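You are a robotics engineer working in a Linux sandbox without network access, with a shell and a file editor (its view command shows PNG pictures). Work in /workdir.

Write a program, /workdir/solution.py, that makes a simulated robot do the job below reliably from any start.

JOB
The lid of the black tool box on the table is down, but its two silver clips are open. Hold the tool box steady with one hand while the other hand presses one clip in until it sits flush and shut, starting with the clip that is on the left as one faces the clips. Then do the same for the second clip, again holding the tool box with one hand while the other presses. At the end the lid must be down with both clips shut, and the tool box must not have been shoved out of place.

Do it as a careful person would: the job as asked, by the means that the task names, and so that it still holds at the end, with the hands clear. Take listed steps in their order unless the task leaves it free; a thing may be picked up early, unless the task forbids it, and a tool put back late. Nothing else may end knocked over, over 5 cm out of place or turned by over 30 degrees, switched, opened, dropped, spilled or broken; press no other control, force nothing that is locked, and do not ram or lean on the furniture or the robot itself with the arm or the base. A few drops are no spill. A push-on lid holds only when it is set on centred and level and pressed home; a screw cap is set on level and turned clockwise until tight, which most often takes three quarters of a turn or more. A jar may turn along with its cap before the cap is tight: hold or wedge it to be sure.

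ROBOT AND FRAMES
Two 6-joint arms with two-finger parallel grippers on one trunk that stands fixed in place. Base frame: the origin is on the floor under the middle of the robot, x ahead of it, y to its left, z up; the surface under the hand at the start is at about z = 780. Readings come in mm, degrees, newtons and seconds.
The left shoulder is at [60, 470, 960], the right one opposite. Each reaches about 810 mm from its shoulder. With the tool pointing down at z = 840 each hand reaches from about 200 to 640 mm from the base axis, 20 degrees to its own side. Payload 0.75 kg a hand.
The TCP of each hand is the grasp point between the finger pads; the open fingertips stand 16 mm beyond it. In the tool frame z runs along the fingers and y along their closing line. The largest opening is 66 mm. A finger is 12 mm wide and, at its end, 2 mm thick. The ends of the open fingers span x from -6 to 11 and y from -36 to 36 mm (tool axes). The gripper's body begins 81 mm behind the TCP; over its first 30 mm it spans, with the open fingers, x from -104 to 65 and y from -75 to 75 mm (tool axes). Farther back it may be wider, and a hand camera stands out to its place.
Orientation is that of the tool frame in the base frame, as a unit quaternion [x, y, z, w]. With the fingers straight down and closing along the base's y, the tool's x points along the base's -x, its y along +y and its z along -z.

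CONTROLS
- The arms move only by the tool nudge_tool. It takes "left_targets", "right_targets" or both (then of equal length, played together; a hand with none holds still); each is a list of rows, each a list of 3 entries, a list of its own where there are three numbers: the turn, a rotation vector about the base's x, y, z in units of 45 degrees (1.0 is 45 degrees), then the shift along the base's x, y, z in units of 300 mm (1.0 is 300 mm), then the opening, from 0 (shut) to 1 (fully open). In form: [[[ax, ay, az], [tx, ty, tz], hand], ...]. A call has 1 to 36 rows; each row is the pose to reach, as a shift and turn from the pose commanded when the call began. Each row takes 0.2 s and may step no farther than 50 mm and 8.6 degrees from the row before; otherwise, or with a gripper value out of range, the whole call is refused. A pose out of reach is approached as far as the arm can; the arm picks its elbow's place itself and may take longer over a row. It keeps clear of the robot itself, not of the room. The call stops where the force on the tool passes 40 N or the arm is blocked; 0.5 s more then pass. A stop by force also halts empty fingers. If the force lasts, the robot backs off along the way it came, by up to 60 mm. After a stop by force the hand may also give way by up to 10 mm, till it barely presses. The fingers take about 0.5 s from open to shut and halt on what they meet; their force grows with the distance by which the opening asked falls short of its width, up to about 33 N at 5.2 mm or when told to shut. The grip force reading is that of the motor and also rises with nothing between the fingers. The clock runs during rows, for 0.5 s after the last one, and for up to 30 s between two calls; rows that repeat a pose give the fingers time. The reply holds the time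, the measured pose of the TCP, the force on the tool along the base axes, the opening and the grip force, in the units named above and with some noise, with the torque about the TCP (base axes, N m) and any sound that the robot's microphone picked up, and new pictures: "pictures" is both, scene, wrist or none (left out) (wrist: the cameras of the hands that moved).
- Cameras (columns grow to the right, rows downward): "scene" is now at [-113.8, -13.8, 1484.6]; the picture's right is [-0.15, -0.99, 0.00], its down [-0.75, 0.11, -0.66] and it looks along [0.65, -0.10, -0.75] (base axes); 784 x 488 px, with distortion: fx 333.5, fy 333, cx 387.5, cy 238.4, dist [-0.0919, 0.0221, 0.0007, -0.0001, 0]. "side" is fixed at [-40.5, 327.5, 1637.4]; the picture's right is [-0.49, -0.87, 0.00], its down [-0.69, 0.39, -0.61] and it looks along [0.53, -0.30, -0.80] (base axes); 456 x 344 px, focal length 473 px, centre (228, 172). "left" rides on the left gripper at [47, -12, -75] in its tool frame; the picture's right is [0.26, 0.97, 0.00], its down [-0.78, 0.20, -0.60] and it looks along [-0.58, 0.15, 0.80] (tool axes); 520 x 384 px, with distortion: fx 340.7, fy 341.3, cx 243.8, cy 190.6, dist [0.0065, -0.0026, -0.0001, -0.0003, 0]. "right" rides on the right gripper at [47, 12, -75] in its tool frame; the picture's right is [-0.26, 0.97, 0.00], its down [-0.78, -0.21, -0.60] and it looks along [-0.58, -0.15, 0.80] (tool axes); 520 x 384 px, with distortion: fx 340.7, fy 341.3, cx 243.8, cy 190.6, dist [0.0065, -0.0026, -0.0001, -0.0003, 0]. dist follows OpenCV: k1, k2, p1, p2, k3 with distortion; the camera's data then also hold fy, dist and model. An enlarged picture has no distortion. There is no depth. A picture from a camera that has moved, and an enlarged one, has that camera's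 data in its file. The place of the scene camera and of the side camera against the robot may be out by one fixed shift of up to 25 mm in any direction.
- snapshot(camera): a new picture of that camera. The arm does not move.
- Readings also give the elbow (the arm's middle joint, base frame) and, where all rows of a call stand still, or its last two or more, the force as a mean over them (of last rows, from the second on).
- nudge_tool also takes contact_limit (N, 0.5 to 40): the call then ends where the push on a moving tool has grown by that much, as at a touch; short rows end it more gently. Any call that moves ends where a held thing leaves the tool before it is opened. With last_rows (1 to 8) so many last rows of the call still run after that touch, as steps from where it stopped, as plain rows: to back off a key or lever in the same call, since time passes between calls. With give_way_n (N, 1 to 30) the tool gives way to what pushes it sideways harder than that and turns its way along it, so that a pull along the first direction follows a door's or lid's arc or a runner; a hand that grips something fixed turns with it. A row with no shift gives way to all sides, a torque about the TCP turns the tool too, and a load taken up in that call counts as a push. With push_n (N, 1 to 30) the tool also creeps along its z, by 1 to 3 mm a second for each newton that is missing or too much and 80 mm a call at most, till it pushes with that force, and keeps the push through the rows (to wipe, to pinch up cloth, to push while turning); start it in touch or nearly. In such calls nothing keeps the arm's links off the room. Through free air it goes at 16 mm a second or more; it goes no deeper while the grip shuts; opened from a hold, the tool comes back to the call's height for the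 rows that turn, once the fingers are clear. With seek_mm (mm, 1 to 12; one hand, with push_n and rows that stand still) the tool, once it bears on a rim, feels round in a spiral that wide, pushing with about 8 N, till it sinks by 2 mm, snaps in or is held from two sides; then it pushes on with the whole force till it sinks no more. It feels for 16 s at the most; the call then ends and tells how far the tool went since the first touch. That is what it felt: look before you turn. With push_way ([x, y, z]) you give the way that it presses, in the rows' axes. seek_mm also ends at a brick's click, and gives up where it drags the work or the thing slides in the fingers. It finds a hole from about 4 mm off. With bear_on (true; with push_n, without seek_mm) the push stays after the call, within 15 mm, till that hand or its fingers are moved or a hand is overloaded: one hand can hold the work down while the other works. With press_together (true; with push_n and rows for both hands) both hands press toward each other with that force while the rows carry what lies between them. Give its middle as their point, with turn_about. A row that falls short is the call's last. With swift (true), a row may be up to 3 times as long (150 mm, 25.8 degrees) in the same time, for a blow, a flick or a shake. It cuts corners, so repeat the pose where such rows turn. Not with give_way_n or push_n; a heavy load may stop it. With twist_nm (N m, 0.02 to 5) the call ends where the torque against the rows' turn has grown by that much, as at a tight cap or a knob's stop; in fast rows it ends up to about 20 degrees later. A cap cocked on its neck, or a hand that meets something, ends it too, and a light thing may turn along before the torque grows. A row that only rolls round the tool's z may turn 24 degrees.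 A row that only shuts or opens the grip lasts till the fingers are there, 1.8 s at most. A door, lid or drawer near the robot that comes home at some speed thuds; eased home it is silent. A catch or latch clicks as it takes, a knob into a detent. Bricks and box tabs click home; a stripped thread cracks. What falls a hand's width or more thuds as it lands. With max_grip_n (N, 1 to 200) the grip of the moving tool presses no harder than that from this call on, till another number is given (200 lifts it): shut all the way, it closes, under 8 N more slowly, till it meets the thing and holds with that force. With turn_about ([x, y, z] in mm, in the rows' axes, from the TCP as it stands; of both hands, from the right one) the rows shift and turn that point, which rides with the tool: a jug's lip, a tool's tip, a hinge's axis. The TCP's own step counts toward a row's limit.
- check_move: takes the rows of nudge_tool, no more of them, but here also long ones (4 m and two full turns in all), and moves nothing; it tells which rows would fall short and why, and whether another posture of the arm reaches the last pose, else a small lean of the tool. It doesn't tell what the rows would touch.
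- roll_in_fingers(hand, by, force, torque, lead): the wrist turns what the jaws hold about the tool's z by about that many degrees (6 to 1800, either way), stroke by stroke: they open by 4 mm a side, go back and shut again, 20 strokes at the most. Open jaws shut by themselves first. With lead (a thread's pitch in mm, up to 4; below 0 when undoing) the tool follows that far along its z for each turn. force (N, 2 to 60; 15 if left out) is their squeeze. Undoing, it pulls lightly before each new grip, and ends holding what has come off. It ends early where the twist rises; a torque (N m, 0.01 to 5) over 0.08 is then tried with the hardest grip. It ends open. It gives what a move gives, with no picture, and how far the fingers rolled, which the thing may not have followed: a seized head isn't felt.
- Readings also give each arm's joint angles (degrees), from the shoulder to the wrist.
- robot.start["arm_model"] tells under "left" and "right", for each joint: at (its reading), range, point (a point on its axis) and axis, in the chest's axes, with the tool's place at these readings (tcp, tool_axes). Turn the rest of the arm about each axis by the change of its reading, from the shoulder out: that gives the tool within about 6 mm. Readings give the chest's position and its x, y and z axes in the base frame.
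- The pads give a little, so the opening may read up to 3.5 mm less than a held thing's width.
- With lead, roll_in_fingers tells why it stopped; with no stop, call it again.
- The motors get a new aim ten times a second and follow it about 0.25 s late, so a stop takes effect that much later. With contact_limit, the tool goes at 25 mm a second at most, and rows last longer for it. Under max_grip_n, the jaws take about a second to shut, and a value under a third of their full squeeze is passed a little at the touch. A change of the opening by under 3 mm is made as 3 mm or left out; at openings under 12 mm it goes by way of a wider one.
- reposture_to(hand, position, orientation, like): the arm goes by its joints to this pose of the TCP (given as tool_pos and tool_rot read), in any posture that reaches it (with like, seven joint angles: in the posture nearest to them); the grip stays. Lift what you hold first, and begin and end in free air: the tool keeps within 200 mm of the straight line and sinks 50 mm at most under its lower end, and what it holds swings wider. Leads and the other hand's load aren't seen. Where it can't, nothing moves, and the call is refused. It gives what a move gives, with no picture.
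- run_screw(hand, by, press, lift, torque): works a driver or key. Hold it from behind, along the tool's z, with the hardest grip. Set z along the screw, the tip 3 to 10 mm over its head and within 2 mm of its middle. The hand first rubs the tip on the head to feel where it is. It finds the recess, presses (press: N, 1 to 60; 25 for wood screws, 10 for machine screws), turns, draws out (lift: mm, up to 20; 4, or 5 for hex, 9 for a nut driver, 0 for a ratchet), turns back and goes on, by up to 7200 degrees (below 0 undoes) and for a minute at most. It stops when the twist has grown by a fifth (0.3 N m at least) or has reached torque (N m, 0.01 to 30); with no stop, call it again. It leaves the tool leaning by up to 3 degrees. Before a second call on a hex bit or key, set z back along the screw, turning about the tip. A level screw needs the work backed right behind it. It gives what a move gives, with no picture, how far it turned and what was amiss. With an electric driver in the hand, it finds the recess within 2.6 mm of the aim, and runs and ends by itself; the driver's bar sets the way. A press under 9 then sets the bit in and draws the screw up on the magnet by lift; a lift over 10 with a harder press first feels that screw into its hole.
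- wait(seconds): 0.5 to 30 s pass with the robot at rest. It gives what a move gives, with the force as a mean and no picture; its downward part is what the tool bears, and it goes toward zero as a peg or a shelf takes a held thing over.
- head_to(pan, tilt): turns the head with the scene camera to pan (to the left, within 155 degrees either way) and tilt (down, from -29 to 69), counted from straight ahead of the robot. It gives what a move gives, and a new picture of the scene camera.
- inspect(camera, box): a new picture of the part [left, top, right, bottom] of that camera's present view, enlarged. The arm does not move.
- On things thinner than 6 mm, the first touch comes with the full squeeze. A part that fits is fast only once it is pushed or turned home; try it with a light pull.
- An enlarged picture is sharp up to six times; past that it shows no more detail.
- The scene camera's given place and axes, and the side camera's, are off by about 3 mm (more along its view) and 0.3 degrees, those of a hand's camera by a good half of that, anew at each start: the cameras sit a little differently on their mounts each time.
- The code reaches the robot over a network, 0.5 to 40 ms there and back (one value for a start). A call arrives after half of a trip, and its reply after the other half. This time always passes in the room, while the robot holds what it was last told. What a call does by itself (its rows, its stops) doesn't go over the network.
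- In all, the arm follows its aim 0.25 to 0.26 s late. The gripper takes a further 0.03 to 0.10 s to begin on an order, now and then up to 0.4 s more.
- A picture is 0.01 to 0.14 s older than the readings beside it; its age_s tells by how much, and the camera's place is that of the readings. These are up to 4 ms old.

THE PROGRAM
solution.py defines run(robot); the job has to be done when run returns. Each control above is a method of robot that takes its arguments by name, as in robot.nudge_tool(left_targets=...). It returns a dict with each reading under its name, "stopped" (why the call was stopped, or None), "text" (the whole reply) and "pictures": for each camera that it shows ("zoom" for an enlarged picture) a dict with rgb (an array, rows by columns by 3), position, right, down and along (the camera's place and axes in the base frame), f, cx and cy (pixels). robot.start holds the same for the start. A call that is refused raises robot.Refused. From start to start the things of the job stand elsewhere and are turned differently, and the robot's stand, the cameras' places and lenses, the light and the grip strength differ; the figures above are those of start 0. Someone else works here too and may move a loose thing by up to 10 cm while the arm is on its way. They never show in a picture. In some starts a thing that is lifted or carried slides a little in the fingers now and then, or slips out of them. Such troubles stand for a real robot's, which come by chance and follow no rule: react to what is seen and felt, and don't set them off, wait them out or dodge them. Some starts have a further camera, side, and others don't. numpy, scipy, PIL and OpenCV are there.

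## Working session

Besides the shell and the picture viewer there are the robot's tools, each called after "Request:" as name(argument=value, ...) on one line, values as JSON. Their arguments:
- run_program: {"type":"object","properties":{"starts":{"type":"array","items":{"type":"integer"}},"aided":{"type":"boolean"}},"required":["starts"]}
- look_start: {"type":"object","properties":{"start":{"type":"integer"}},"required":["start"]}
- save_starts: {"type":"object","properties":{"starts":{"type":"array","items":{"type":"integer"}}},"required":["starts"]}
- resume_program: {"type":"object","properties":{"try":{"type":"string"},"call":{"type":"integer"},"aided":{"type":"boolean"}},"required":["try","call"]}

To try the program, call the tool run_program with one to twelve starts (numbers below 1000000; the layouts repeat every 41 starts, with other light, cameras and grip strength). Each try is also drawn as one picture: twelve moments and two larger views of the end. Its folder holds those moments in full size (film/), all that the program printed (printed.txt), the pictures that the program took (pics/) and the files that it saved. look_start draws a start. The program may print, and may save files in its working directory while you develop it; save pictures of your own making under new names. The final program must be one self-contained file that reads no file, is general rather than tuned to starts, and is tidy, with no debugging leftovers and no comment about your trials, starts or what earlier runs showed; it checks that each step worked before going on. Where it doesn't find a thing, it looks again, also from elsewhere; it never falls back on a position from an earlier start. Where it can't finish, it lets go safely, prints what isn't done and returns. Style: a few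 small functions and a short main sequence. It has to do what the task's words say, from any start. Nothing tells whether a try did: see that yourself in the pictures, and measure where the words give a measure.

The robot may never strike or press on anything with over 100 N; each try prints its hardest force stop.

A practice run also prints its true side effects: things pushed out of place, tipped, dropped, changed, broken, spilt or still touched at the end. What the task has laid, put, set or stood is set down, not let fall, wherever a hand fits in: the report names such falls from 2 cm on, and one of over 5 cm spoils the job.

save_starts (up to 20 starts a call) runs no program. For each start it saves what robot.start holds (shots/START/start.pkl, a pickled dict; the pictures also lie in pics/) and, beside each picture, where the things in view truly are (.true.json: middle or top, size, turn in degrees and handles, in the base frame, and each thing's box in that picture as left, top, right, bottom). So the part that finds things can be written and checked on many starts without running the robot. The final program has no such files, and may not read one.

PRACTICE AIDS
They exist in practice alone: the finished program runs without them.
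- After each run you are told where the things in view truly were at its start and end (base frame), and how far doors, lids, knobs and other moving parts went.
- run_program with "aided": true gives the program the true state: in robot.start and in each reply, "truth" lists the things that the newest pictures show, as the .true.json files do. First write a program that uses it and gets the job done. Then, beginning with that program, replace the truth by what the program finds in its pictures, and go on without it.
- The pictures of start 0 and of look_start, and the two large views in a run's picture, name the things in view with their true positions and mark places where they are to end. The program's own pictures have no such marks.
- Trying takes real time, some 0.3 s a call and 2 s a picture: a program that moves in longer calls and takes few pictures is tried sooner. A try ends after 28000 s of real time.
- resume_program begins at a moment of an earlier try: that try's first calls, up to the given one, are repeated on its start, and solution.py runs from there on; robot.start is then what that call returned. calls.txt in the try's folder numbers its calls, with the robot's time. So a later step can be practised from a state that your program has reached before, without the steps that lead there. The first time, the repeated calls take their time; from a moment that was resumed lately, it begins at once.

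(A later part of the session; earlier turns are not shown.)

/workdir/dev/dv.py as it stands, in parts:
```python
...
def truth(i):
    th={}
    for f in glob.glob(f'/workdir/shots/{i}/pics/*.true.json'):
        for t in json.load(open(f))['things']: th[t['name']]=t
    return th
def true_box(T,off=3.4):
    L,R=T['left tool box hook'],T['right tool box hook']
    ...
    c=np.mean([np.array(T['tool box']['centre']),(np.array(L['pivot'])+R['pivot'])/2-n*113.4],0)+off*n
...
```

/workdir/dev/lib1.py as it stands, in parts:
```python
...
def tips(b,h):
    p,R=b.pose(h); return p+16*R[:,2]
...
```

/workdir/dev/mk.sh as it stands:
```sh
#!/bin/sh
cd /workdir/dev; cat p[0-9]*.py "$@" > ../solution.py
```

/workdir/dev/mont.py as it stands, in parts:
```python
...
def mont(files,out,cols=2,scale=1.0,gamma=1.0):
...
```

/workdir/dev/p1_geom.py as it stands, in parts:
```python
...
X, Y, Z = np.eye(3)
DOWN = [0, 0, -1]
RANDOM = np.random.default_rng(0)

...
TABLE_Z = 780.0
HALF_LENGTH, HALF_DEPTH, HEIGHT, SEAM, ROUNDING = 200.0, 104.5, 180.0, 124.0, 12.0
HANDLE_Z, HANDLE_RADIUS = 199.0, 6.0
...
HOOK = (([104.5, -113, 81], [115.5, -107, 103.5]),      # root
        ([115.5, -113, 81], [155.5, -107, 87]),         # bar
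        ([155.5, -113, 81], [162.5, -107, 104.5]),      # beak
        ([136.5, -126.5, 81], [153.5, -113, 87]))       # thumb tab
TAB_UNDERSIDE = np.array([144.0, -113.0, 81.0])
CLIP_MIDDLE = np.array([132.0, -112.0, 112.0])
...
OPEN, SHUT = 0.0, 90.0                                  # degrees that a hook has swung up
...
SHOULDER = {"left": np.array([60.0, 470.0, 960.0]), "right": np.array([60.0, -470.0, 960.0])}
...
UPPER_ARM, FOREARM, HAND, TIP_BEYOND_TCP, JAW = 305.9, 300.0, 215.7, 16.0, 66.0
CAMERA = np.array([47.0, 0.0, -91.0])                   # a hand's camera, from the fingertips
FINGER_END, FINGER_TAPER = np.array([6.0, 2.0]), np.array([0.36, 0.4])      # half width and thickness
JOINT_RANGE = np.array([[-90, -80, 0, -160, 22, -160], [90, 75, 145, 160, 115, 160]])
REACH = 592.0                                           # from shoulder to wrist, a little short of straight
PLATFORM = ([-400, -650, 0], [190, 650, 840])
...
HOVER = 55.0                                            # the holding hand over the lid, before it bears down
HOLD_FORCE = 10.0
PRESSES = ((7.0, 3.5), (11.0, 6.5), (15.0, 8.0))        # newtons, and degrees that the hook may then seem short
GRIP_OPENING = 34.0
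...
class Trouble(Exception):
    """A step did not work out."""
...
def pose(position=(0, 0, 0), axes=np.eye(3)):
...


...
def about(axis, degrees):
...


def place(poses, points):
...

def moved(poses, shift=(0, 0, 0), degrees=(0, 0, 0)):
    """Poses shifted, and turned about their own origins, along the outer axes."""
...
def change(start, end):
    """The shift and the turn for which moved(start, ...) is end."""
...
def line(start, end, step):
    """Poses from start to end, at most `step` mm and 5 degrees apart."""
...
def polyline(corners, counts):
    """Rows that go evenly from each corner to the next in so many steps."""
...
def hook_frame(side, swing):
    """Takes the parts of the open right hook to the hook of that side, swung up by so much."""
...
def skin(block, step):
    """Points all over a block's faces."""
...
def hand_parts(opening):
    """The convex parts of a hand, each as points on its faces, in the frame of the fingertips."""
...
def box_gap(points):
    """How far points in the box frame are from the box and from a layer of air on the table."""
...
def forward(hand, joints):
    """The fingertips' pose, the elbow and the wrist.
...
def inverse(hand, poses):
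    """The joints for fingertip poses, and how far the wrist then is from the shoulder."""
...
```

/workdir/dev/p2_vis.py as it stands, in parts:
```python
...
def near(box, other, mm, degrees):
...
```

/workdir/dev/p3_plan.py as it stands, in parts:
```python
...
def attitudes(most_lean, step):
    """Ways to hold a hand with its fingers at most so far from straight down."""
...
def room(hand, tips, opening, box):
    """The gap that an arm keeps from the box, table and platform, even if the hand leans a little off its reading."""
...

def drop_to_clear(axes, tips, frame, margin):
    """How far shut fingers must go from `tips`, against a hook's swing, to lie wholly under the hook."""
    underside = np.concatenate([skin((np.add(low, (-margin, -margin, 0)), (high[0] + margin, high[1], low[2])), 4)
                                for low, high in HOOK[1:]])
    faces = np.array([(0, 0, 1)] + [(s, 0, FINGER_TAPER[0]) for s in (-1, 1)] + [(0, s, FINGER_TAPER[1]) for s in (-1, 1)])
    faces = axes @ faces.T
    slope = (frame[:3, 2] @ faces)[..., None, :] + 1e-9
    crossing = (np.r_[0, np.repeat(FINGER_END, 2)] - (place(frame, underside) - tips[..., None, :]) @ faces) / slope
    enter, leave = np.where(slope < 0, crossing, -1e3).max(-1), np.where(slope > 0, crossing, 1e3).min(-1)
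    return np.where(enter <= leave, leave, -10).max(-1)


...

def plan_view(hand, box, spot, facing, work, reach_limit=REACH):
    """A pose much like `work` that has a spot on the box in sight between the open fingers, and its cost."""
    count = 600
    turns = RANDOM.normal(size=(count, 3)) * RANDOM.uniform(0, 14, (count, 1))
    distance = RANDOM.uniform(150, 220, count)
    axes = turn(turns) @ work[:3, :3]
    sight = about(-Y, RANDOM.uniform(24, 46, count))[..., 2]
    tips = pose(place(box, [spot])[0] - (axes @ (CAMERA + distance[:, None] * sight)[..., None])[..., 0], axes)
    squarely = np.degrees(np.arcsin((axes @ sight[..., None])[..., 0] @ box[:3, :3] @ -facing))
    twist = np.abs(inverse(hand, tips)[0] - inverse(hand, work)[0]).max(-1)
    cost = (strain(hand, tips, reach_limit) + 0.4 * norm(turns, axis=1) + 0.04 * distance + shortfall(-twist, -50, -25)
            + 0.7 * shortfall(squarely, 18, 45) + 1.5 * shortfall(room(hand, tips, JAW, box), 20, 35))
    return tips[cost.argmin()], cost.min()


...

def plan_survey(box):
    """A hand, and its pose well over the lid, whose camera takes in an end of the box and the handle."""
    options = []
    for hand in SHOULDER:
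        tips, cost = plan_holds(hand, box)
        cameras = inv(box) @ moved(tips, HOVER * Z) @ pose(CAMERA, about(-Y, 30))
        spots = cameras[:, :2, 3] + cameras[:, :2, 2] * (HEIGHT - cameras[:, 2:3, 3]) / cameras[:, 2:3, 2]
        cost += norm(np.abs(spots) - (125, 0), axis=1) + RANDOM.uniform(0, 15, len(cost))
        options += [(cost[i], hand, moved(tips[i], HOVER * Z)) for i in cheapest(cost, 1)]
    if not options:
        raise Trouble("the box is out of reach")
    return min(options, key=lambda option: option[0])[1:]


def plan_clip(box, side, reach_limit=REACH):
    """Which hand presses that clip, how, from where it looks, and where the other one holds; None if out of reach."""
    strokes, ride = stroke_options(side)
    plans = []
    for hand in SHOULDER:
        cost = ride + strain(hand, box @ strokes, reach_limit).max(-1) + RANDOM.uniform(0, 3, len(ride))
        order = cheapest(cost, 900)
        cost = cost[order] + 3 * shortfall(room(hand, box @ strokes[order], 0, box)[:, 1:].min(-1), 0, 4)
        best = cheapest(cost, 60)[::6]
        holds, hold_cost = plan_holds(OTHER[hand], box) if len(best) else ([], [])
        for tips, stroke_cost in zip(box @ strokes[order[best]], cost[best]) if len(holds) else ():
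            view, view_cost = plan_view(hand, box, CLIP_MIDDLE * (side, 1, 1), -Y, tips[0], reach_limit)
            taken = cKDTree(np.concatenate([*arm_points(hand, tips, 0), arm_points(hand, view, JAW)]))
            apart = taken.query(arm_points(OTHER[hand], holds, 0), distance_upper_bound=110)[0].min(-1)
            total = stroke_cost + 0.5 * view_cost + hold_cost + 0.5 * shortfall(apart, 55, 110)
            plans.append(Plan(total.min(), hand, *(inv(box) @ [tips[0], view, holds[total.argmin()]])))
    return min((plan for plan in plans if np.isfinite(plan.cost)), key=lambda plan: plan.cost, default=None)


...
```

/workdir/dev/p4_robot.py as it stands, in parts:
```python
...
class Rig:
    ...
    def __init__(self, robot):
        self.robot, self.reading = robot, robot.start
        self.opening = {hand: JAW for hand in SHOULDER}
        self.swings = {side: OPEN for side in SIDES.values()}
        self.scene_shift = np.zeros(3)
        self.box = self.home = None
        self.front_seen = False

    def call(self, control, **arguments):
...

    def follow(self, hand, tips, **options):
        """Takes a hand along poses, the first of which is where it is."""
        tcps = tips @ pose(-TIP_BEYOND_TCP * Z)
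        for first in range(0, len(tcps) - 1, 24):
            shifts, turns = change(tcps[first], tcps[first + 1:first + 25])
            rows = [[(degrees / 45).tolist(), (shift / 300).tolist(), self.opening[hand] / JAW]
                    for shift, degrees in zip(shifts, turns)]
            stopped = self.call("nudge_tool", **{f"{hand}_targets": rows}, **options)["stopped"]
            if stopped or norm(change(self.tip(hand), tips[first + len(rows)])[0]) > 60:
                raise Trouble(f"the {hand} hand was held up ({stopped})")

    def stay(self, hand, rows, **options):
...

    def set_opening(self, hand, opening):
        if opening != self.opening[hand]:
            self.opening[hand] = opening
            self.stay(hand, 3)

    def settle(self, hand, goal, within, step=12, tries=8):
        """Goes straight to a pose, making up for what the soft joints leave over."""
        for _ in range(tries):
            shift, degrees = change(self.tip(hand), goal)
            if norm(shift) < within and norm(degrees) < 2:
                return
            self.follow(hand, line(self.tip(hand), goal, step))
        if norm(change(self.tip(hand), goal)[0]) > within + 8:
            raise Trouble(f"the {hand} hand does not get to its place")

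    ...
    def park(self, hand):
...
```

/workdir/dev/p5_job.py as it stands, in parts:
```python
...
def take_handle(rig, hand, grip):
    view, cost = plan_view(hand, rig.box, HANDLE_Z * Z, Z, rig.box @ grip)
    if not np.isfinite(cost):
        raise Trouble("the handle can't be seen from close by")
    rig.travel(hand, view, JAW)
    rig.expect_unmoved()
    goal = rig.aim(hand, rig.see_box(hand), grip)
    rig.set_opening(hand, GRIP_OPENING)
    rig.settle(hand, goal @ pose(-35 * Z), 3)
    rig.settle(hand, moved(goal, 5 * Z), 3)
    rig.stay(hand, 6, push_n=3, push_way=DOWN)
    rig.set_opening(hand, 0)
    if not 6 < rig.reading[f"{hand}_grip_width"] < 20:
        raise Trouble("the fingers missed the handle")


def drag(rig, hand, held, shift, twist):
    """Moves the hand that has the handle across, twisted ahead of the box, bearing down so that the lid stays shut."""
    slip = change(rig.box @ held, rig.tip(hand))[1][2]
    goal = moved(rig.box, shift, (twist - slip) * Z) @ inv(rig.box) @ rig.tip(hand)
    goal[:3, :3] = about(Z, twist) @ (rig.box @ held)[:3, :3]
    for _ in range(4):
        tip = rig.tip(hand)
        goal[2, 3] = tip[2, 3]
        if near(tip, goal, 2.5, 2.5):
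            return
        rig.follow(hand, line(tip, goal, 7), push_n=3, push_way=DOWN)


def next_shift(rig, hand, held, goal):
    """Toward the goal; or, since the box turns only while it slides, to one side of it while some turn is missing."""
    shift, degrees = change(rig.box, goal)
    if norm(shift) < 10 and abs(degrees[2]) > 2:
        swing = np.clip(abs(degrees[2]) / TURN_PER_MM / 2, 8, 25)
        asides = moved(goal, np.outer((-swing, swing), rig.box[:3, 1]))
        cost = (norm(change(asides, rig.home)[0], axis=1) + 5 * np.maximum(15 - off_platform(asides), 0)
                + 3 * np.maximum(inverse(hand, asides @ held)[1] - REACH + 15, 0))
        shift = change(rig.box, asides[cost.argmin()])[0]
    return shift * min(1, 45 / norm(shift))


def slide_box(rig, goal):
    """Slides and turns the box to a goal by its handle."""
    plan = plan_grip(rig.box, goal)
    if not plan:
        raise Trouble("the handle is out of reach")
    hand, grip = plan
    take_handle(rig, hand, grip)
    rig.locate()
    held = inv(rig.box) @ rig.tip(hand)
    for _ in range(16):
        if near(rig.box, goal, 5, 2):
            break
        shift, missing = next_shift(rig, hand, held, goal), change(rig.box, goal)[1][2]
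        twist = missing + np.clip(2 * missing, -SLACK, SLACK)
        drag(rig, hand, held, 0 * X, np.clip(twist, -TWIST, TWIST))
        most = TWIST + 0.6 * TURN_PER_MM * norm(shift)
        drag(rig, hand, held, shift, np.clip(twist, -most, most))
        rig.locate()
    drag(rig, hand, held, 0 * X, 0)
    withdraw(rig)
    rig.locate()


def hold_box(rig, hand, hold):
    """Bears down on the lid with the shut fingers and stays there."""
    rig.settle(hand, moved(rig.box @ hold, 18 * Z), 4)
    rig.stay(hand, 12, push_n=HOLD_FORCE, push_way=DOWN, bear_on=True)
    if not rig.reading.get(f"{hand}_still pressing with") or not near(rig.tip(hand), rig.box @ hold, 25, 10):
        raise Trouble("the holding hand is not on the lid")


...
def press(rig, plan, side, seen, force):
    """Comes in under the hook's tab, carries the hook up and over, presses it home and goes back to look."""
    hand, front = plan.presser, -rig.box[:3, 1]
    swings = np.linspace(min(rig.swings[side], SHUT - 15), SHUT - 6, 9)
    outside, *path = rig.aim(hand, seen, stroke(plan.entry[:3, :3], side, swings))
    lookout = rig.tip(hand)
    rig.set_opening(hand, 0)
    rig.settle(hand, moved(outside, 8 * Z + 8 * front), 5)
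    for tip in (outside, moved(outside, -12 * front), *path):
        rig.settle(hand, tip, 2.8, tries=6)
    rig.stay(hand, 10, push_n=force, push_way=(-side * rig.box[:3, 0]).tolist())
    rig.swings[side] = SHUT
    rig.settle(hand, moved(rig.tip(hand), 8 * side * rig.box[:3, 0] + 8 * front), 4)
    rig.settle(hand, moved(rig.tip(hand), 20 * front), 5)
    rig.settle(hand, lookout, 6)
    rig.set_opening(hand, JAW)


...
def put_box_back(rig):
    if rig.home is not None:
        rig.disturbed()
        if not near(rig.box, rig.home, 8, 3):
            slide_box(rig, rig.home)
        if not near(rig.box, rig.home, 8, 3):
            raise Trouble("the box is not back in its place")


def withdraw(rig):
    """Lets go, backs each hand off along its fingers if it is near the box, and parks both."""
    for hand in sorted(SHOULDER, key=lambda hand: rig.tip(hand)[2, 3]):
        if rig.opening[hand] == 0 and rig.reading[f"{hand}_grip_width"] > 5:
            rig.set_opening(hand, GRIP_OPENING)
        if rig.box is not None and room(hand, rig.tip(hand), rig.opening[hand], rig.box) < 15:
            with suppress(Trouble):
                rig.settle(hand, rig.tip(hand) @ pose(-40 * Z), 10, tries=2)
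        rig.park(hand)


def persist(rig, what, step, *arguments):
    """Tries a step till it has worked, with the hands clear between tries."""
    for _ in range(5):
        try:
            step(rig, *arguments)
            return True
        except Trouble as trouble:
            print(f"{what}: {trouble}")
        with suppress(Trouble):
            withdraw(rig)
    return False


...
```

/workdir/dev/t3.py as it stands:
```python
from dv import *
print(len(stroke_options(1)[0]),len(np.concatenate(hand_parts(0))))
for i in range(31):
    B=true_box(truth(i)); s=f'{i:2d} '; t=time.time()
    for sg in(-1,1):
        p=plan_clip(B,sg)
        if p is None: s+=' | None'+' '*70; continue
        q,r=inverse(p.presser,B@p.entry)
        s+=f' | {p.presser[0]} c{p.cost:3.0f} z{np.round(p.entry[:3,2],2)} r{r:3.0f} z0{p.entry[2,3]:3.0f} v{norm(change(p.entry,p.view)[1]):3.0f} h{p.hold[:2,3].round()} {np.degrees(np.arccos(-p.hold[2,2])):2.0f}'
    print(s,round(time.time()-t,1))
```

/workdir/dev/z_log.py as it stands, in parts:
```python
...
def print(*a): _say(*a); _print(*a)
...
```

View /workdir/pics/m.png

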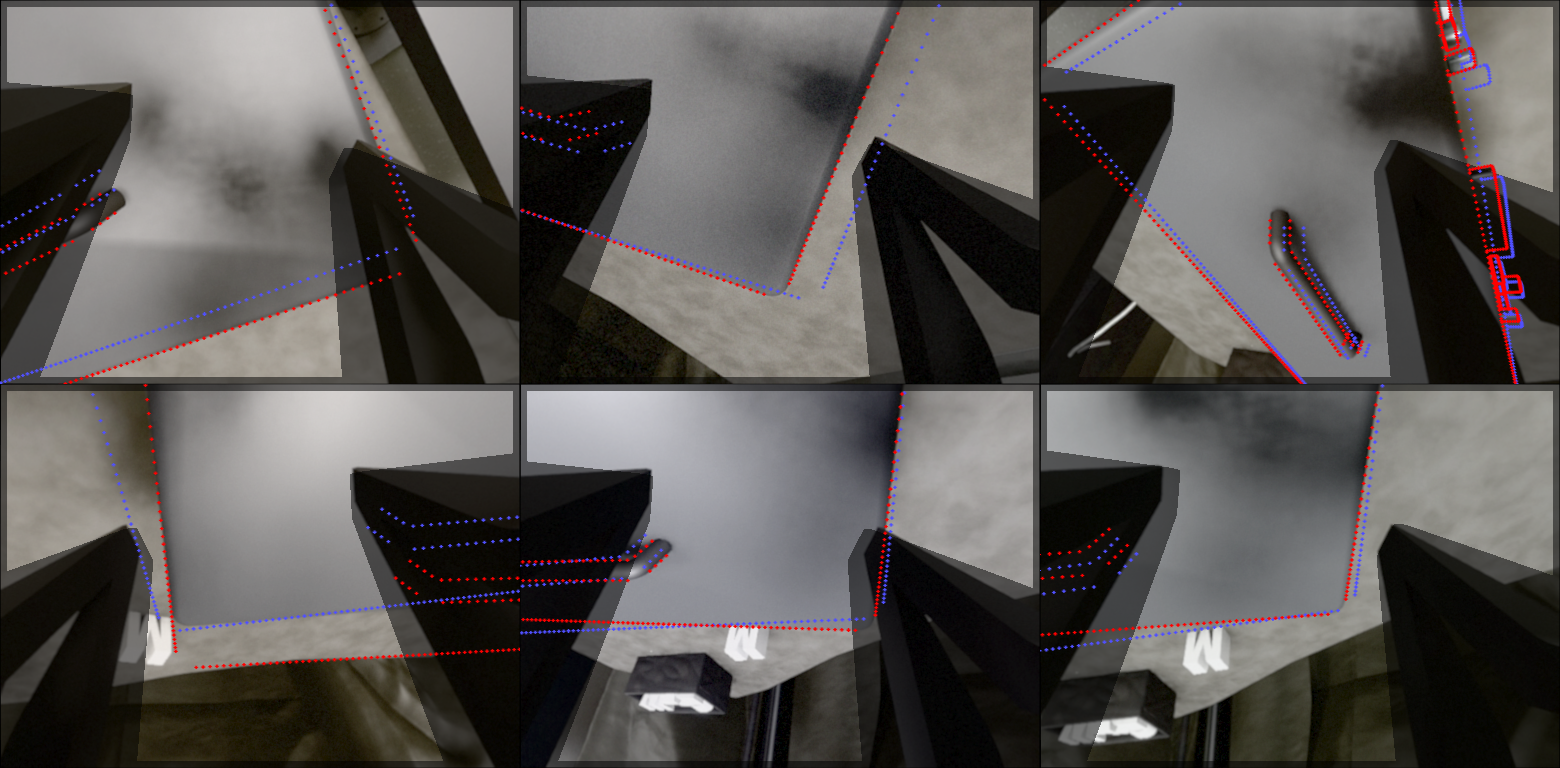

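```bash
cd /workdir/dev; cp -r /workdir/dev /workdir/dev_bak1 2>/dev/null; python3 - <<'E'
s=open('p3_plan.py').read()
old=s[s.index('def drop_to_clear'):s.index('def plan_view')]
new='''def finger_outline(axes):
    """The corners of that part of the shut fingers which reaches in as far as a hook's tab, from the fingertips."""
    signs = np.array(list(product((-1, 1), (-1, 1))))
    ends = np.c_[signs * FINGER_END, np.zeros(4)] @ np.swapaxes(axes, -1, -2)
    edges = np.c_[signs * FINGER_TAPER, -np.ones(4)] @ np.swapaxes(axes, -1, -2)
    within = ends[..., 1:2] - ends[..., 1:2].max(-2, keepdims=True) + TAB_DEPTH
    return np.concatenate([ends, ends + edges * within / np.maximum(-edges[..., 1:2], 0.05)], -2)


def stroke(axes, side, swings):
    """Fingertip poses in the box frame that come in under a hook's tab and carry it, by its middle, through these swings."""
    corners, places = finger_outline(axes), []
    for swing, margin in [(swings[0], 5)] + [(swing, 0) for swing in swings]:
        frame = hook_frame(side, swing)
        along, inward, ahead = np.moveaxis(corners @ frame[:3, :3], -1, 0)
        leading = np.exp((ahead - ahead.max(-1, keepdims=True)) / 4)
        touch = np.stack([(along * leading).sum(-1) / leading.sum(-1), inward.max(-1), ahead.max(-1) + margin], -1)
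        places.append(place(frame, TAB_UNDERSIDE - touch[..., None, :])[..., 0, :])
    return pose(np.stack([places[0] - 25 * Y] + places, -2), axes[..., None, :, :])


@lru_cache
def stroke_options(side):
    """The strokes that keep off the box, each with a cost for how far up the fingers the hook rides."""
    axes, swings = attitudes(84, 6), (OPEN, 45, SHUT)
    strokes = stroke(axes[axes[:, 1, 2] > 0], side, swings)
    strokes = strokes[strokes[:, 1, 2, 3] > 18]
    strokes = strokes[box_gap(place(strokes[:, 1], np.concatenate(hand_parts(0)))).min(-1) > 4]
    tabs = [place(hook_frame(side, swing), [TAB_UNDERSIDE])[0] for swing in swings]
    return strokes, 0.8 * norm(strokes[:, 2:, :3, 3] - tabs, axis=-1).mean(-1)


'''
s=s.replace(old,new)
s=s.replace("def plan_view(hand, box, spot, facing, work, reach_limit=REACH):","def plan_view(hand, box, spot, facing, work, reach_limit=REACH, nearest=150):")
s=s.replace("distance = RANDOM.uniform(150, 220, count)","distance = RANDOM.uniform(nearest, nearest + 70, count)")
old=s[s.index('def plan_survey'):s.index('def plan_clip')]
new='''def plan_survey(box):
    """A hand, and its pose well off the box, whose camera takes in most of the box."""
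    options = []
    for hand, shoulder in SHOULDER.items():
        x, y, _ = box[:3, 3] - shoulder
        facing_it = forward(hand, np.array([np.degrees(np.arctan2(y, x)), 10, 65, 0, 85, 0]))[0]
        options.append((hand, *plan_view(hand, box, HANDLE_Z * Z, Z, facing_it, nearest=320)))
    hand, lookout, cost = min(options, key=lambda option: option[2])
    if not np.isfinite(cost):
        raise Trouble("the box is out of reach")
    return hand, lookout


'''
s=s.replace(old,new)
open('p3_plan.py','w').write(s)

s=open('p1_geom.py').read()
s=s.replace("TAB_UNDERSIDE = np.array([144.0, -113.0, 81.0])","TAB_UNDERSIDE, TAB_DEPTH = np.array([145.0, -113.0, 81.0]), 13.5")
s=s.replace("REACH = 592.0 ","JOINT_LAG = np.array([0.15, 1.05, 0.4, 0, 0, 0])        # degrees that friction keeps a joint behind its command\nREACH = 592.0 ")
s=s.replace("HOLD_FORCE = 10.0","HOLD_FORCE = 12.0")
open('p1_geom.py','w').write(s)

s=open('p4_robot.py').read()
old=s[s.index('    def follow('):s.index('    def set_opening')]
new='''    def joints(self, hand):
        return inverse(hand, self.tip(hand))[0]

    def command(self, hand, tips, **options):
        """Shifts and turns a hand's command as these poses do from the first one on."""
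        tcps = tips @ pose(-TIP_BEYOND_TCP * Z)
        for first in range(0, len(tcps) - 1, 24):
            shifts, turns = change(tcps[first], tcps[first + 1:first + 25])
            rows = [[(degrees / 45).tolist(), (shift / 300).tolist(), self.opening[hand] / JAW]
                    for shift, degrees in zip(shifts, turns)]
            stopped = self.call("nudge_tool", **{f"{hand}_targets": rows}, **options)["stopped"]
            if stopped or norm(change(self.tip(hand), tips[first + len(rows)])[0]) > 70:
                raise Trouble(f"the {hand} hand was held up ({stopped})")

    def follow(self, hand, tips):
        """Takes a hand along poses, the first of which is where it is. A joint that turns back first takes up its lag."""
        joints = inverse(hand, tips)[0]
        lag, commands = self.lag[hand], [joints[0]]
        for before, after in zip(joints, joints[1:]):
            needed = np.where(np.abs(after - before) > 0.06, np.sign(after - before) * JOINT_LAG, lag)
            if np.abs(needed - lag).max() > 0.5:
                commands.append(before + needed - self.lag[hand])
            lag = needed
            commands.append(after + lag - self.lag[hand])
        self.command(hand, forward(hand, np.array(commands))[0])
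        stuck = np.abs(self.joints(hand) - joints[0]) < 0.15
        self.lag[hand] = np.clip(lag + stuck * (joints[-1] - joints[0]), -JOINT_LAG, JOINT_LAG)

    def push(self, hand, tips, force, way, **options):
        """Takes a hand along poses while it creeps on the given way till it pushes with that force."""
        before = self.joints(hand)
        self.command(hand, tips, push_n=force, push_way=list(map(float, way)), **options)
        went = self.joints(hand) - before
        self.lag[hand] = np.where(np.abs(went) > 0.3, np.sign(went) * JOINT_LAG, self.lag[hand])

    def still(self, hand, rows):
        return np.tile(self.tip(hand), (rows + 1, 1, 1))

'''
s=s.replace(old,new)
s=s.replace("            self.stay(hand, 3)","            self.command(hand, self.still(hand, 3))")
s=s.replace("        self.swings = {","        self.lag = {hand: np.zeros(6) for hand in SHOULDER}\n        self.swings = {")
s=s.replace("def settle(self, hand, goal, within, step=12, tries=8):","def settle(self, hand, goal, within, step=12, tries=5):")
open('p4_robot.py','w').write(s)

s=open('p5_job.py').read()
s=s.replace("rig.stay(hand, 6, push_n=3, push_way=DOWN)","rig.push(hand, rig.still(hand, 6), 3, -Z)")
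s=s.replace("rig.stay(hand, 12, push_n=HOLD_FORCE, push_way=DOWN, bear_on=True)","rig.push(hand, rig.still(hand, 12), HOLD_FORCE, -Z, bear_on=True)")
s=s.replace("rig.stay(hand, 10, push_n=force, push_way=(-side * rig.box[:3, 0]).tolist())","rig.push(hand, rig.still(hand, 10), force, -side * rig.box[:3, 0])")
s=s.replace("rig.settle(hand, tip, 2.8, tries=6)","rig.settle(hand, tip, 2.8, tries=3)")
old=s[s.index('def drag('):s.index('def next_shift')]
new='''def drag(rig, hand, held, shift, twist):
    """Moves the hand that has the handle across, twisted ahead of the box, bearing down so that the lid stays shut.

    Gives how much farther the command has gone than the hand.
    """
    slip = change(rig.box @ held, rig.tip(hand))[1][2]
    goal = moved(rig.box, shift, (twist - slip) * Z) @ inv(rig.box) @ rig.tip(hand)
    goal[:3, :3] = about(Z, twist) @ (rig.box @ held)[:3, :3]
    lead = np.zeros(3)
    for _ in range(4):
        goal[2, 3] = rig.tip(hand)[2, 3]
        if near(rig.tip(hand), goal, 3, 2.5):
            break
        rig.push(hand, line(rig.tip(hand), goal, 7), 3, -Z)
        lead += change(rig.tip(hand), goal)[0] * (1, 1, 0)
    return lead


'''
s=s.replace(old,new)
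s=s.replace("    held = inv(rig.box) @ rig.tip(hand)\n","    held, lead = inv(rig.box) @ rig.tip(hand), np.zeros(3)\n")
s=s.replace("        drag(rig, hand, held,","        lead += drag(rig, hand, held,")
s=s.replace("    drag(rig, hand, held, 0 * X, 0)\n","    lead += drag(rig, hand, held, 0 * X, 0)\n    rig.push(hand, line(rig.tip(hand), moved(rig.tip(hand), -lead), 7), 3, -Z)\n")
s=s.replace("near(rig.box, rig.home, 8, 3)","near(rig.box, rig.home, 10, 3.5)")
old=s[s.index('def withdraw'):s.index('def persist')]
new='''def withdraw(rig):
    """Lets go, takes each hand off the box, up from the lid or else back along its fingers, and parks both."""
    for hand in sorted(SHOULDER, key=lambda hand: rig.tip(hand)[2, 3]):
        if rig.opening[hand] == 0 and rig.reading[f"{hand}_grip_width"] > 5:
            rig.set_opening(hand, GRIP_OPENING + 8)
        tip = rig.tip(hand)
        if rig.box is not None and room(hand, tip, rig.opening[hand], rig.box) < 15:
            away = Z if tip[2, 3] > TABLE_Z + HEIGHT - 15 else -tip[:3, 2]
            with suppress(Trouble):
                rig.settle(hand, moved(tip, 45 * away), 10, tries=2)
        rig.park(hand)


'''
s=s.replace(old,new)
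open('p5_job.py','w').write(s)
s=open('p1_geom.py').read().replace("DOWN = [0, 0, -1]\n",""); open('p1_geom.py','w').write(s)
E
cat > t13.py <<'E'
from dv import *
for i in range(0,31,3):
    B=true_box(truth(i)); h,t=plan_survey(B); c=inv(B)@t@pose(CAMERA,about(-Y,30))
    print(i,h,t[:3,3],c[:3,3],inverse(h,t),room(h,t,JAW,B).round())
E
python3 t13.py; python3 t3.py
```

```text
0 left [ 345.8  153.5 1137.2] [ 185.4 -144.4  425.3] (array([-48.1,  11.2,  63.6,   0.4,  84.1,  -0.2]), np.float64(514.9069842353945)) 70.0
3 right [ 339.7 -163.3 1142. ] [-120.4  209.3  432.7] (array([48. , 10.8, 62.7, -0.6, 87.5,  2. ]), np.float64(517.4714657900823)) 70.0
6 right [ 338.8 -128.2 1127.4] [-199.5 -129.   416.7] (array([50.8, 14.4, 61.4,  0. , 84.1, -0.2]), np.float64(520.9695375790623)) 70.0
9 right [ 377.3 -215.9 1138.3] [-61.5 221.2 426.6] (array([39.2,  7.4, 67.9, -0.9, 83.8, -1.9]), np.float64(502.7346020802279)) 70.0
12 right [ 353.8 -147.8 1130.7] [233.5  19.7 420.1] (array([47.6, 13.6, 61.7, -0. , 84.7, -0. ]), np.float64(520.211481999006)) 70.0
15 right [ 443.4 -205.  1100.7] [ 178.2 -255.2  390. ] (array([34.6, 18.4, 61.4,  0.2, 80.1, -0.3]), np.float64(521.0397187948674)) 70.0
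18 left [ 417.   180.5 1107. ] [-197.  -252.1  395.9] (array([-39.4,  17.1,  62. ,   0.8,  80.5,  -1.1]), np.float64(519.4296920966568)) 70.0
21 right [ 322.6 -211.1 1141.9] [209.   95.4 433. ] (array([44.7,  2. , 72.5, -0.3, 86.8, -0.1]), np.float64(488.704476547888)) 70.0
24 left [ 365.   131.6 1109.8] [-167.1  188.6  399.5] (array([-48.7,  16.8,  61.7,   1.6,  81.7,   0.6]), np.float64(520.2888975919939)) 70.0
27 right [ 320.5 -131.4 1138.6] [-221.1   75.5  428. ] (array([52.4, 12.2, 61.8,  0.1, 85.9,  0. ]), np.float64(519.8054112380137)) 70.0
30 left [ 357.7  165.2 1138.4] [220.1 -47.7 427.7] (array([-44.8,  12. ,  62.2,  -1.8,  85.8,   2.4]), np.float64(518.7787183773574)) 70.0
809 348
 0  | l c 69 z[-0.5  0.8 -0.4] r506 z0 50 v  8 h[50. 52.] 30 | l c 44 z[-0.2  0.9 -0.4] r275 z0 60 v  1 h[50. 52.] 30 2.6
 1  | r c 41 z[ 0.2  0.8 -0.5] r473 z0 51 v  0 h[-150.   52.] 15 | r c 38 z[-0.5  0.7 -0.5] r382 z0 53 v  0 h[-150.  -52.] 15 3.8
 2  | l c 44 z[-0.3  0.8 -0.4] r503 z0 51 v  0 h[150.  52.]  0 | l c 35 z[-0.1  0.9 -0.4] r271 z0 60 v  1 h[150.  52.]  0 2.6
 3  | None                                                                       | None                                                                       0.0
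 4  | l c 50 z[ 0.5  0.7 -0.5] r308 z0 53 v  3 h[150. -52.] 30 | r c 53 z[-0.4  0.8 -0.5] r511 z0 50 v 11 h[-50. -52.] 30 3.6
 5  | l c 43 z[-0.3  0.8 -0.4] r506 z0 51 v  0 h[150.  52.]  0 | l c 33 z[-0.1  0.9 -0.4] r302 z0 60 v  1 h[150.  52.]  0 2.6
 6  | r c 41 z[ 0.3  0.9 -0.4] r313 z0 59 v  2 h[ 0. 52.] 30 | r c 92 z[ 0.5  0.8 -0.4] r559 z0 50 v  3 h[ 0. 52.] 30 1.8
 7  | r c 49 z[-0.2  0.9 -0.4] r269 z0 60 v  0 h[-150.   52.] 30 | r c 47 z[ 0.   0.9 -0.5] r484 z0 54 v  1 h[-150.   52.] 30 2.4
 8  | None                                                                       | None                                                                       0.0
 9  | None                                                                       | None                                                                       0.0
10  | r c 28 z[ 0.3  0.9 -0.4] r515 z0 59 v  2 h[ 0. 52.]  0 | None                                                                       1.4
11  | r c 48 z[ 0.6  0.7 -0.5] r523 z0 42 v  3 h[150.  52.]  0 | None                                                                       1.0
12  | l c 29 z[ 0.4  0.8 -0.5] r380 z0 53 v  0 h[150.  52.]  0 | None                                                                       1.8
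13  | l c 32 z[ 0.   0.9 -0.5] r488 z0 50 v  1 h[150.  52.]  0 | l c 36 z[ 0.3  0.9 -0.4] r367 z0 59 v  0 h[150.  52.]  0 2.6
14  | None                                                                       | None                                                                       0.0
15  | l c 54 z[ 0.2  0.9 -0.4] r436 z0 60 v  1 h[150. -52.] 30 | r c 67 z[-0.1  0.9 -0.4] r334 z0 60 v  0 h[-150.  -52.] 45 3.2
16  | r c 55 z[-0.5  0.8 -0.4] r328 z0 52 v  1 h[-150.   52.]  0 | r c 26 z[-0.2  0.9 -0.4] r399 z0 60 v  0 h[-150.   52.]  0 1.7
17  | l c 30 z[ 0.5  0.7 -0.5] r407 z0 53 v  0 h[150.   0.]  0 | l c 48 z[-0.1  0.9 -0.5] r486 z0 53 v  1 h[100.  52.] 15 3.9
18  | l c 59 z[ 0.2  0.9 -0.4] r339 z0 60 v  1 h[150. -52.] 45 | r c 52 z[-0.2  0.9 -0.4] r382 z0 60 v  0 h[-100.  -52.] 45 2.7
19  | l c 33 z[ 0.2  0.9 -0.4] r389 z0 60 v  1 h[150. -52.]  0 | r c 49 z[-0.1  0.9 -0.5] r262 z0 53 v  7 h[-150.  -52.] 30 3.8
20  | l c 70 z[-0.1  0.9 -0.4] r374 z0 60 v  1 h[150. -52.] 45 | r c 54 z[-0.2  0.9 -0.4] r445 z0 60 v  0 h[-150.  -52.] 45 3.4
21  | l c 26 z[ 0.2  0.9 -0.4] r475 z0 60 v  1 h[100.  52.]  0 | l c 42 z[ 0.4  0.8 -0.4] r356 z0 56 v  1 h[100.  52.]  0 2.6
22  | l c 29 z[ 0.2  0.9 -0.4] r310 z0 60 v  0 h[150. -52.]  0 | None                                                                       3.3
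23  | None                                                                       | l c 32 z[-0.2  0.9 -0.4] r437 z0 60 v  0 h[ 0. 52.] 15 1.5
24  | r c 37 z[ 0.2  0.9 -0.4] r285 z0 60 v  0 h[-150.   52.] 15 | r c 57 z[ 0.4  0.8 -0.5] r521 z0 45 v  0 h[-150.   52.] 15 2.6
25  | r c 31 z[-0.2  0.9 -0.4] r377 z0 60 v  0 h[-100.   52.]  0 | r c 39 z[ 0.2  0.9 -0.4] r506 z0 53 v  4 h[-100.   52.]  0 2.9
26  | r c 28 z[ 0.4  0.8 -0.4] r496 z0 56 v  1 h[-50.  52.]  0 | None                                                                       1.6
27  | r c 74 z[ 0.6  0.7 -0.5] r556 z0 42 v  0 h[100.  52.] 15 | None                                                                       0.3
28  | l c 42 z[ 0.3  0.9 -0.4] r449 z0 59 v  1 h[150.  52.] 30 | l c 48 z[-0.5  0.8 -0.4] r403 z0 52 v  7 h[150.  52.] 30 3.1
29  | None                                                                       | r c 31 z[-0.2  0.9 -0.4] r253 z0 60 v  1 h[-150.  -52.]  0 2.4
30  | None                                                                       | l c 47 z[-0.1  0.9 -0.4] r459 z0 60 v  0 h[50. 52.] 45 1.5
```

```bash
cd /workdir/dev; python3 - <<'E'
s=open('p3_plan.py').read()
old=s[s.index('def finger_outline'):s.index('@lru_cache\ndef stroke_options')]
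new='''def finger_points(axes):
    """Points, from the fingertips, all through that part of the shut fingers which is near enough the box to meet a tab."""
    across = np.array(list(product((-1, 0, 1), repeat=2)))
    ends = np.c_[across * FINGER_END, np.zeros(9)] @ np.swapaxes(axes, -1, -2)
    grain = np.c_[across * FINGER_TAPER, -np.ones(9)] @ np.swapaxes(axes, -1, -2)
    within = ends[..., 1:2] - ends[..., 1:2].max(-2, keepdims=True) + TAB_DEPTH
    lengths = np.clip(within / np.maximum(-grain[..., 1:2], 0.01), 0, 60)
    return np.concatenate([ends + part * lengths * grain for part in np.linspace(0, 1, 12)], -2)


def stroke(axes, side, swings):
    """Fingertip poses in the box frame that come in under a hook's tab and carry it through these swings.

    The part of the fingers that leads the way is kept on the middle of the tab.
    """
    points, places = finger_points(axes), []
    for swing, margin in [(swings[0], 5)] + [(swing, 0) for swing in swings]:
        frame = hook_frame(side, swing)
        along, inward, ahead = np.moveaxis(points @ frame[:3, :3], -1, 0)
        leading = np.exp((ahead - 0.5 * np.abs(along)) / 3)
        middle = (along * leading).sum(-1, keepdims=True) / leading.sum(-1, keepdims=True)
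        lead = np.where(np.abs(along - middle) < TAB_WIDTH / 2 + margin, ahead, 0).max(-1)
        touch = np.stack([middle[..., 0], inward.max(-1), lead + margin], -1)
        places.append(place(frame, TAB_UNDERSIDE - touch[..., None, :])[..., 0, :])
    return pose(np.stack([places[0] - 25 * Y] + places, -2), axes[..., None, :, :])


'''
s=s.replace(old,new)
open('p3_plan.py','w').write(s)
s=open('p1_geom.py').read()
s=s.replace("TAB_UNDERSIDE, TAB_DEPTH = np.array([145.0, -113.0, 81.0]), 13.5","TAB_UNDERSIDE, TAB_WIDTH, TAB_DEPTH = np.array([145.0, -113.0, 81.0]), 17.0, 13.5")
open('p1_geom.py','w').write(s)
E
cat > t18.py <<'E'
from dv import *
# draw strokes in the face plane
ims=[]
for side,z,x in ((-1,(-.6,.69,-.41),(.51,-.06,-.86)),(1,(.31,.81,-.5),(.95,-.27,.15)),(-1,(.86,.4,-.31),(-.28,-.13,-.95)),(-1,(.82,.4,-.41),(.5,-.85,.16)),(1,(-.57,.65,-.5),(-.79,-.59,.15)),(1,(.5,.8,-.4),(.85,-.5,0))):
    z=np.array(z)/norm(z); y=np.cross(z,x); y/=norm(y); A=np.c_[np.cross(y,z),y,z]
    sw=np.linspace(0,84,5); S=stroke(A,side,sw); P=finger_points(A)
    im=np.full((480,500,3),255,'uint8'); px=lambda p:np.c_[(p[:,0]*side-90)*4,(165-p[:,2])*4].astype(np.int32)
    cols=[(255,0,0),(0,160,0),(0,0,255),(200,120,0),(160,0,160)]
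    for t,s,c in zip(S[2:],sw,cols):
        for k,b in enumerate(HOOK): cv2.polylines(im,[cv2.convexHull(px(place(hook_frame(side,s),skin(b,50))))],True,c,2 if k==3 else 1)
        cv2.polylines(im,[cv2.convexHull(px(P+t[:3,3]))],True,c,1); cv2.circle(im,tuple(px(t[None,:3,3])[0]),4,c,-1)
    cv2.polylines(im,[px(stroke(A,side,np.linspace(0,84,9))[1:,:3,3])],False,(0,0,0),1)
    ims.append(im)
mont(ims,'../pics/m.png',3)
E
python3 t18.py; python3 t3.py | grep -n None | cut -c1-150
```

```text
5: 3  | None                                                                       | None                                                             
10: 8  | None                                                                       | None                                                            
11: 9  | None                                                                       | None                                                            
12:10  | r c 24 z[ 0.4  0.8 -0.4] r492 z0 61 v 13 h[ 0. 52.]  0 | None                                                                       1.5
13:11  | r c 34 z[ 0.6  0.7 -0.5] r520 z0 53 v  5 h[150.  52.]  0 | None                                                                       1.1
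16:14  | None                                                                       | None                                                            
25:23  | None                                                                       | l c 30 z[-0.3  0.8 -0.4] r410 z0 61 v  3 h[ 0. 52.] 15 1.4
28:26  | r c 25 z[ 0.4  0.8 -0.5] r491 z0 57 v 12 h[-50.  52.]  0 | None                                                                       1.4
29:27  | r c 61 z[ 0.7  0.6 -0.4] r528 z0 56 v  5 h[100.  52.] 15 | None                                                                       0.7
32:30  | None                                                                       | l c 46 z[-0.2  0.9 -0.4] r438 z0 61 v  0 h[50. 52.] 45 1.4
```

View /workdir/pics/m.png

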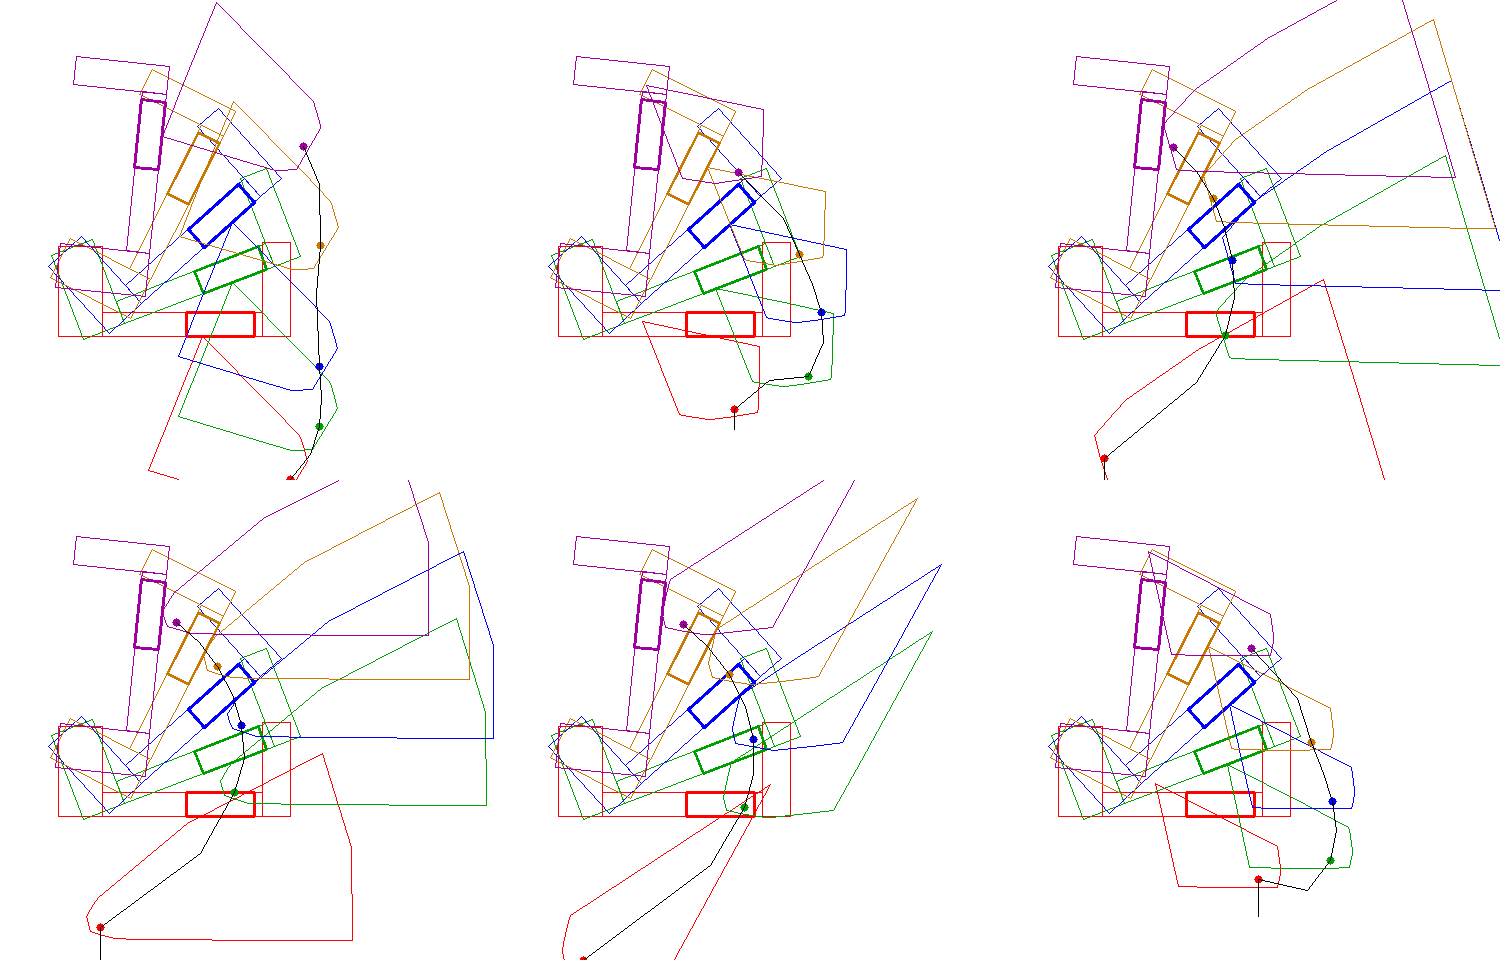

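```bash
cd /workdir/dev; python3 - <<'E'
s=open('p3_plan.py').read()
s=s.replace("np.exp((ahead - 0.5 * np.abs(along)) / 3)","np.exp((ahead - 0.8 * np.abs(along)) / 2.5)")
s=s.replace("lead = np.where(np.abs(along - middle) < TAB_WIDTH / 2 + margin, ahead, 0).max(-1)","lead = (ahead - np.maximum(np.abs(along - middle) - TAB_WIDTH / 2 - margin, 0)).max(-1)")
s=s.replace("across = np.array(list(product((-1, 0, 1), repeat=2)))","across = polyline(np.array([(1, 1), (1, -1), (-1, -1), (-1, 1), (1, 1)]), (4, 4, 4, 4))[1:]")
s=s.replace("np.zeros(9)] @","np.zeros(16)] @").replace("-np.ones(9)] @","-np.ones(16)] @")
s=s.replace('all through that part','on that part')
open('p3_plan.py','w').write(s)
E
python3 t18.py; python3 t3.py | grep -n "None\|^[0-9]* [0-9]*$" | cut -c1-150
```

```text
1:921 348
5: 3  | None                                                                       | l c 84 z[-0.8  0.5 -0.4] r565 z0 48 v 17 h[-100.   52.] 15 0.2
10: 8  | r c 62 z[ 0.8  0.5 -0.4] r560 z0 49 v  9 h[ 0. 52.]  0 | None                                                                       0.2
11: 9  | None                                                                       | None                                                            
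12:10  | r c 24 z[ 0.4  0.8 -0.4] r490 z0 59 v  6 h[ 0. 52.]  0 | None                                                                       1.5
13:11  | r c 35 z[ 0.6  0.7 -0.5] r522 z0 51 v  6 h[150.  52.]  0 | None                                                                       1.1
16:14  | r c 74 z[ 0.8  0.5 -0.4] r558 z0 49 v  6 h[150.  52.] 15 | None                                                                       0.2
25:23  | None                                                                       | l c 30 z[-0.3  0.8 -0.4] r408 z0 60 v  3 h[ 0. 52.] 15 1.4
28:26  | r c 25 z[ 0.5  0.8 -0.4] r471 z0 59 v 13 h[-50.  52.]  0 | None                                                                       1.3
29:27  | r c 50 z[ 0.7  0.6 -0.4] r529 z0 47 v  0 h[100.  52.] 15 | None                                                                       0.9
32:30  | None                                                                       | l c 48 z[-0.5  0.8 -0.4] r374 z0 59 v 19 h[50. 52.] 45 1.2
```

View /workdir/pics/m.png

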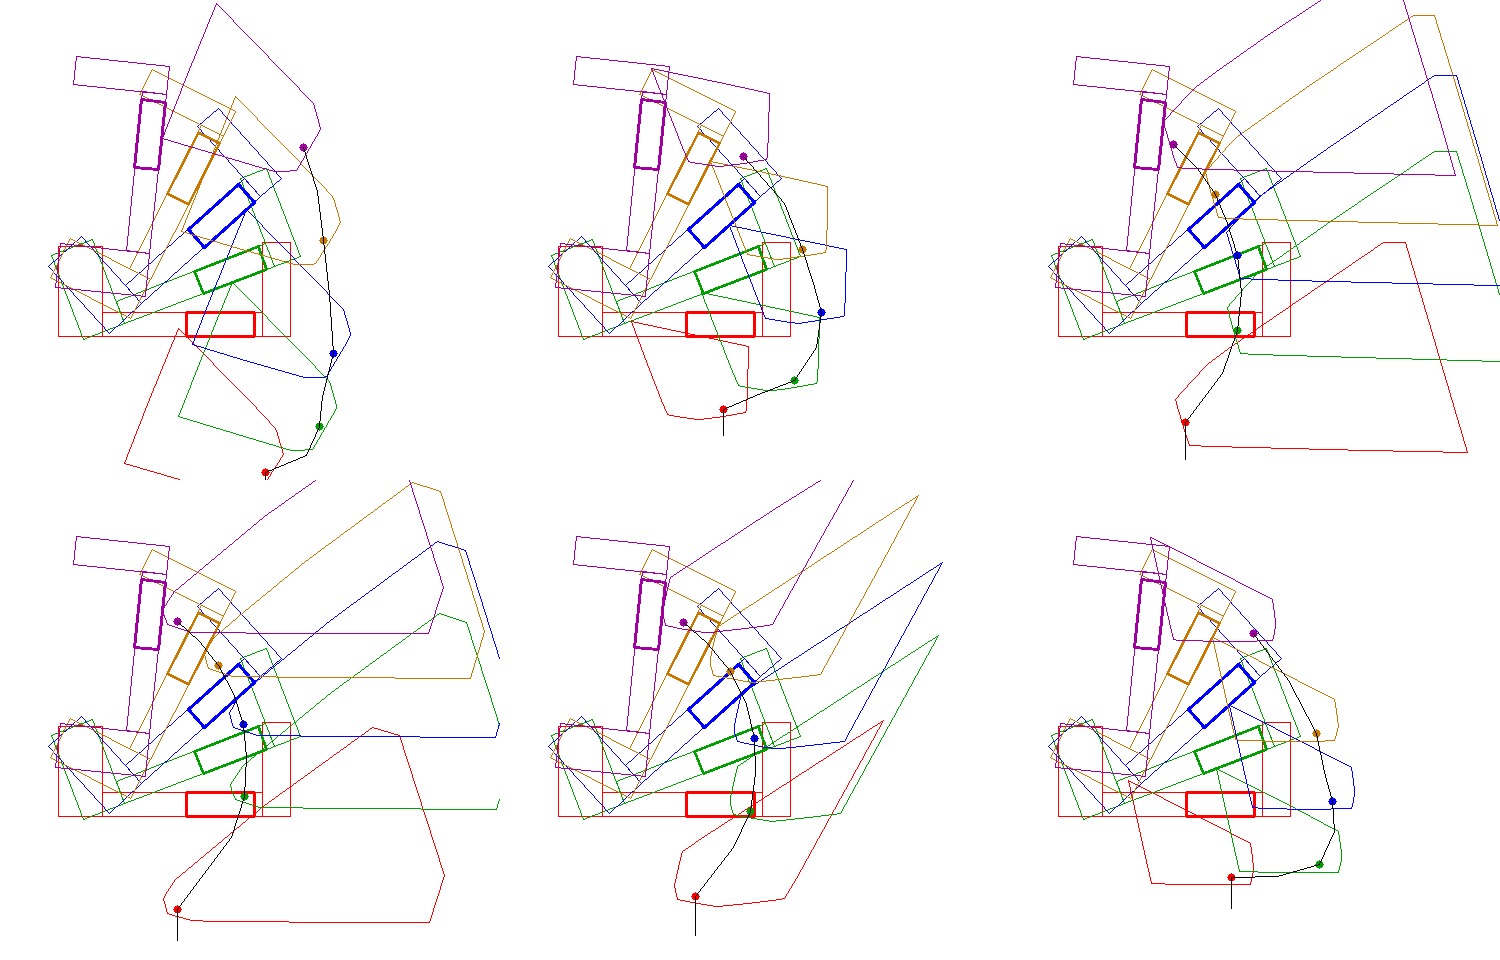

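```bash
cd /workdir/dev; ./mk.sh z_log.py; python3 -c "import sys;sys.path.insert(0,'/workdir');import solution"; grep -n "stay\|DOWN" p*.py
```

```text
p5_job.py:45:    """Moves the hand that has the handle across, twisted ahead of the box, bearing down so that the lid stays shut.
p5_job.py:99:    """Bears down on the lid with the shut fingers and stays there."""
```

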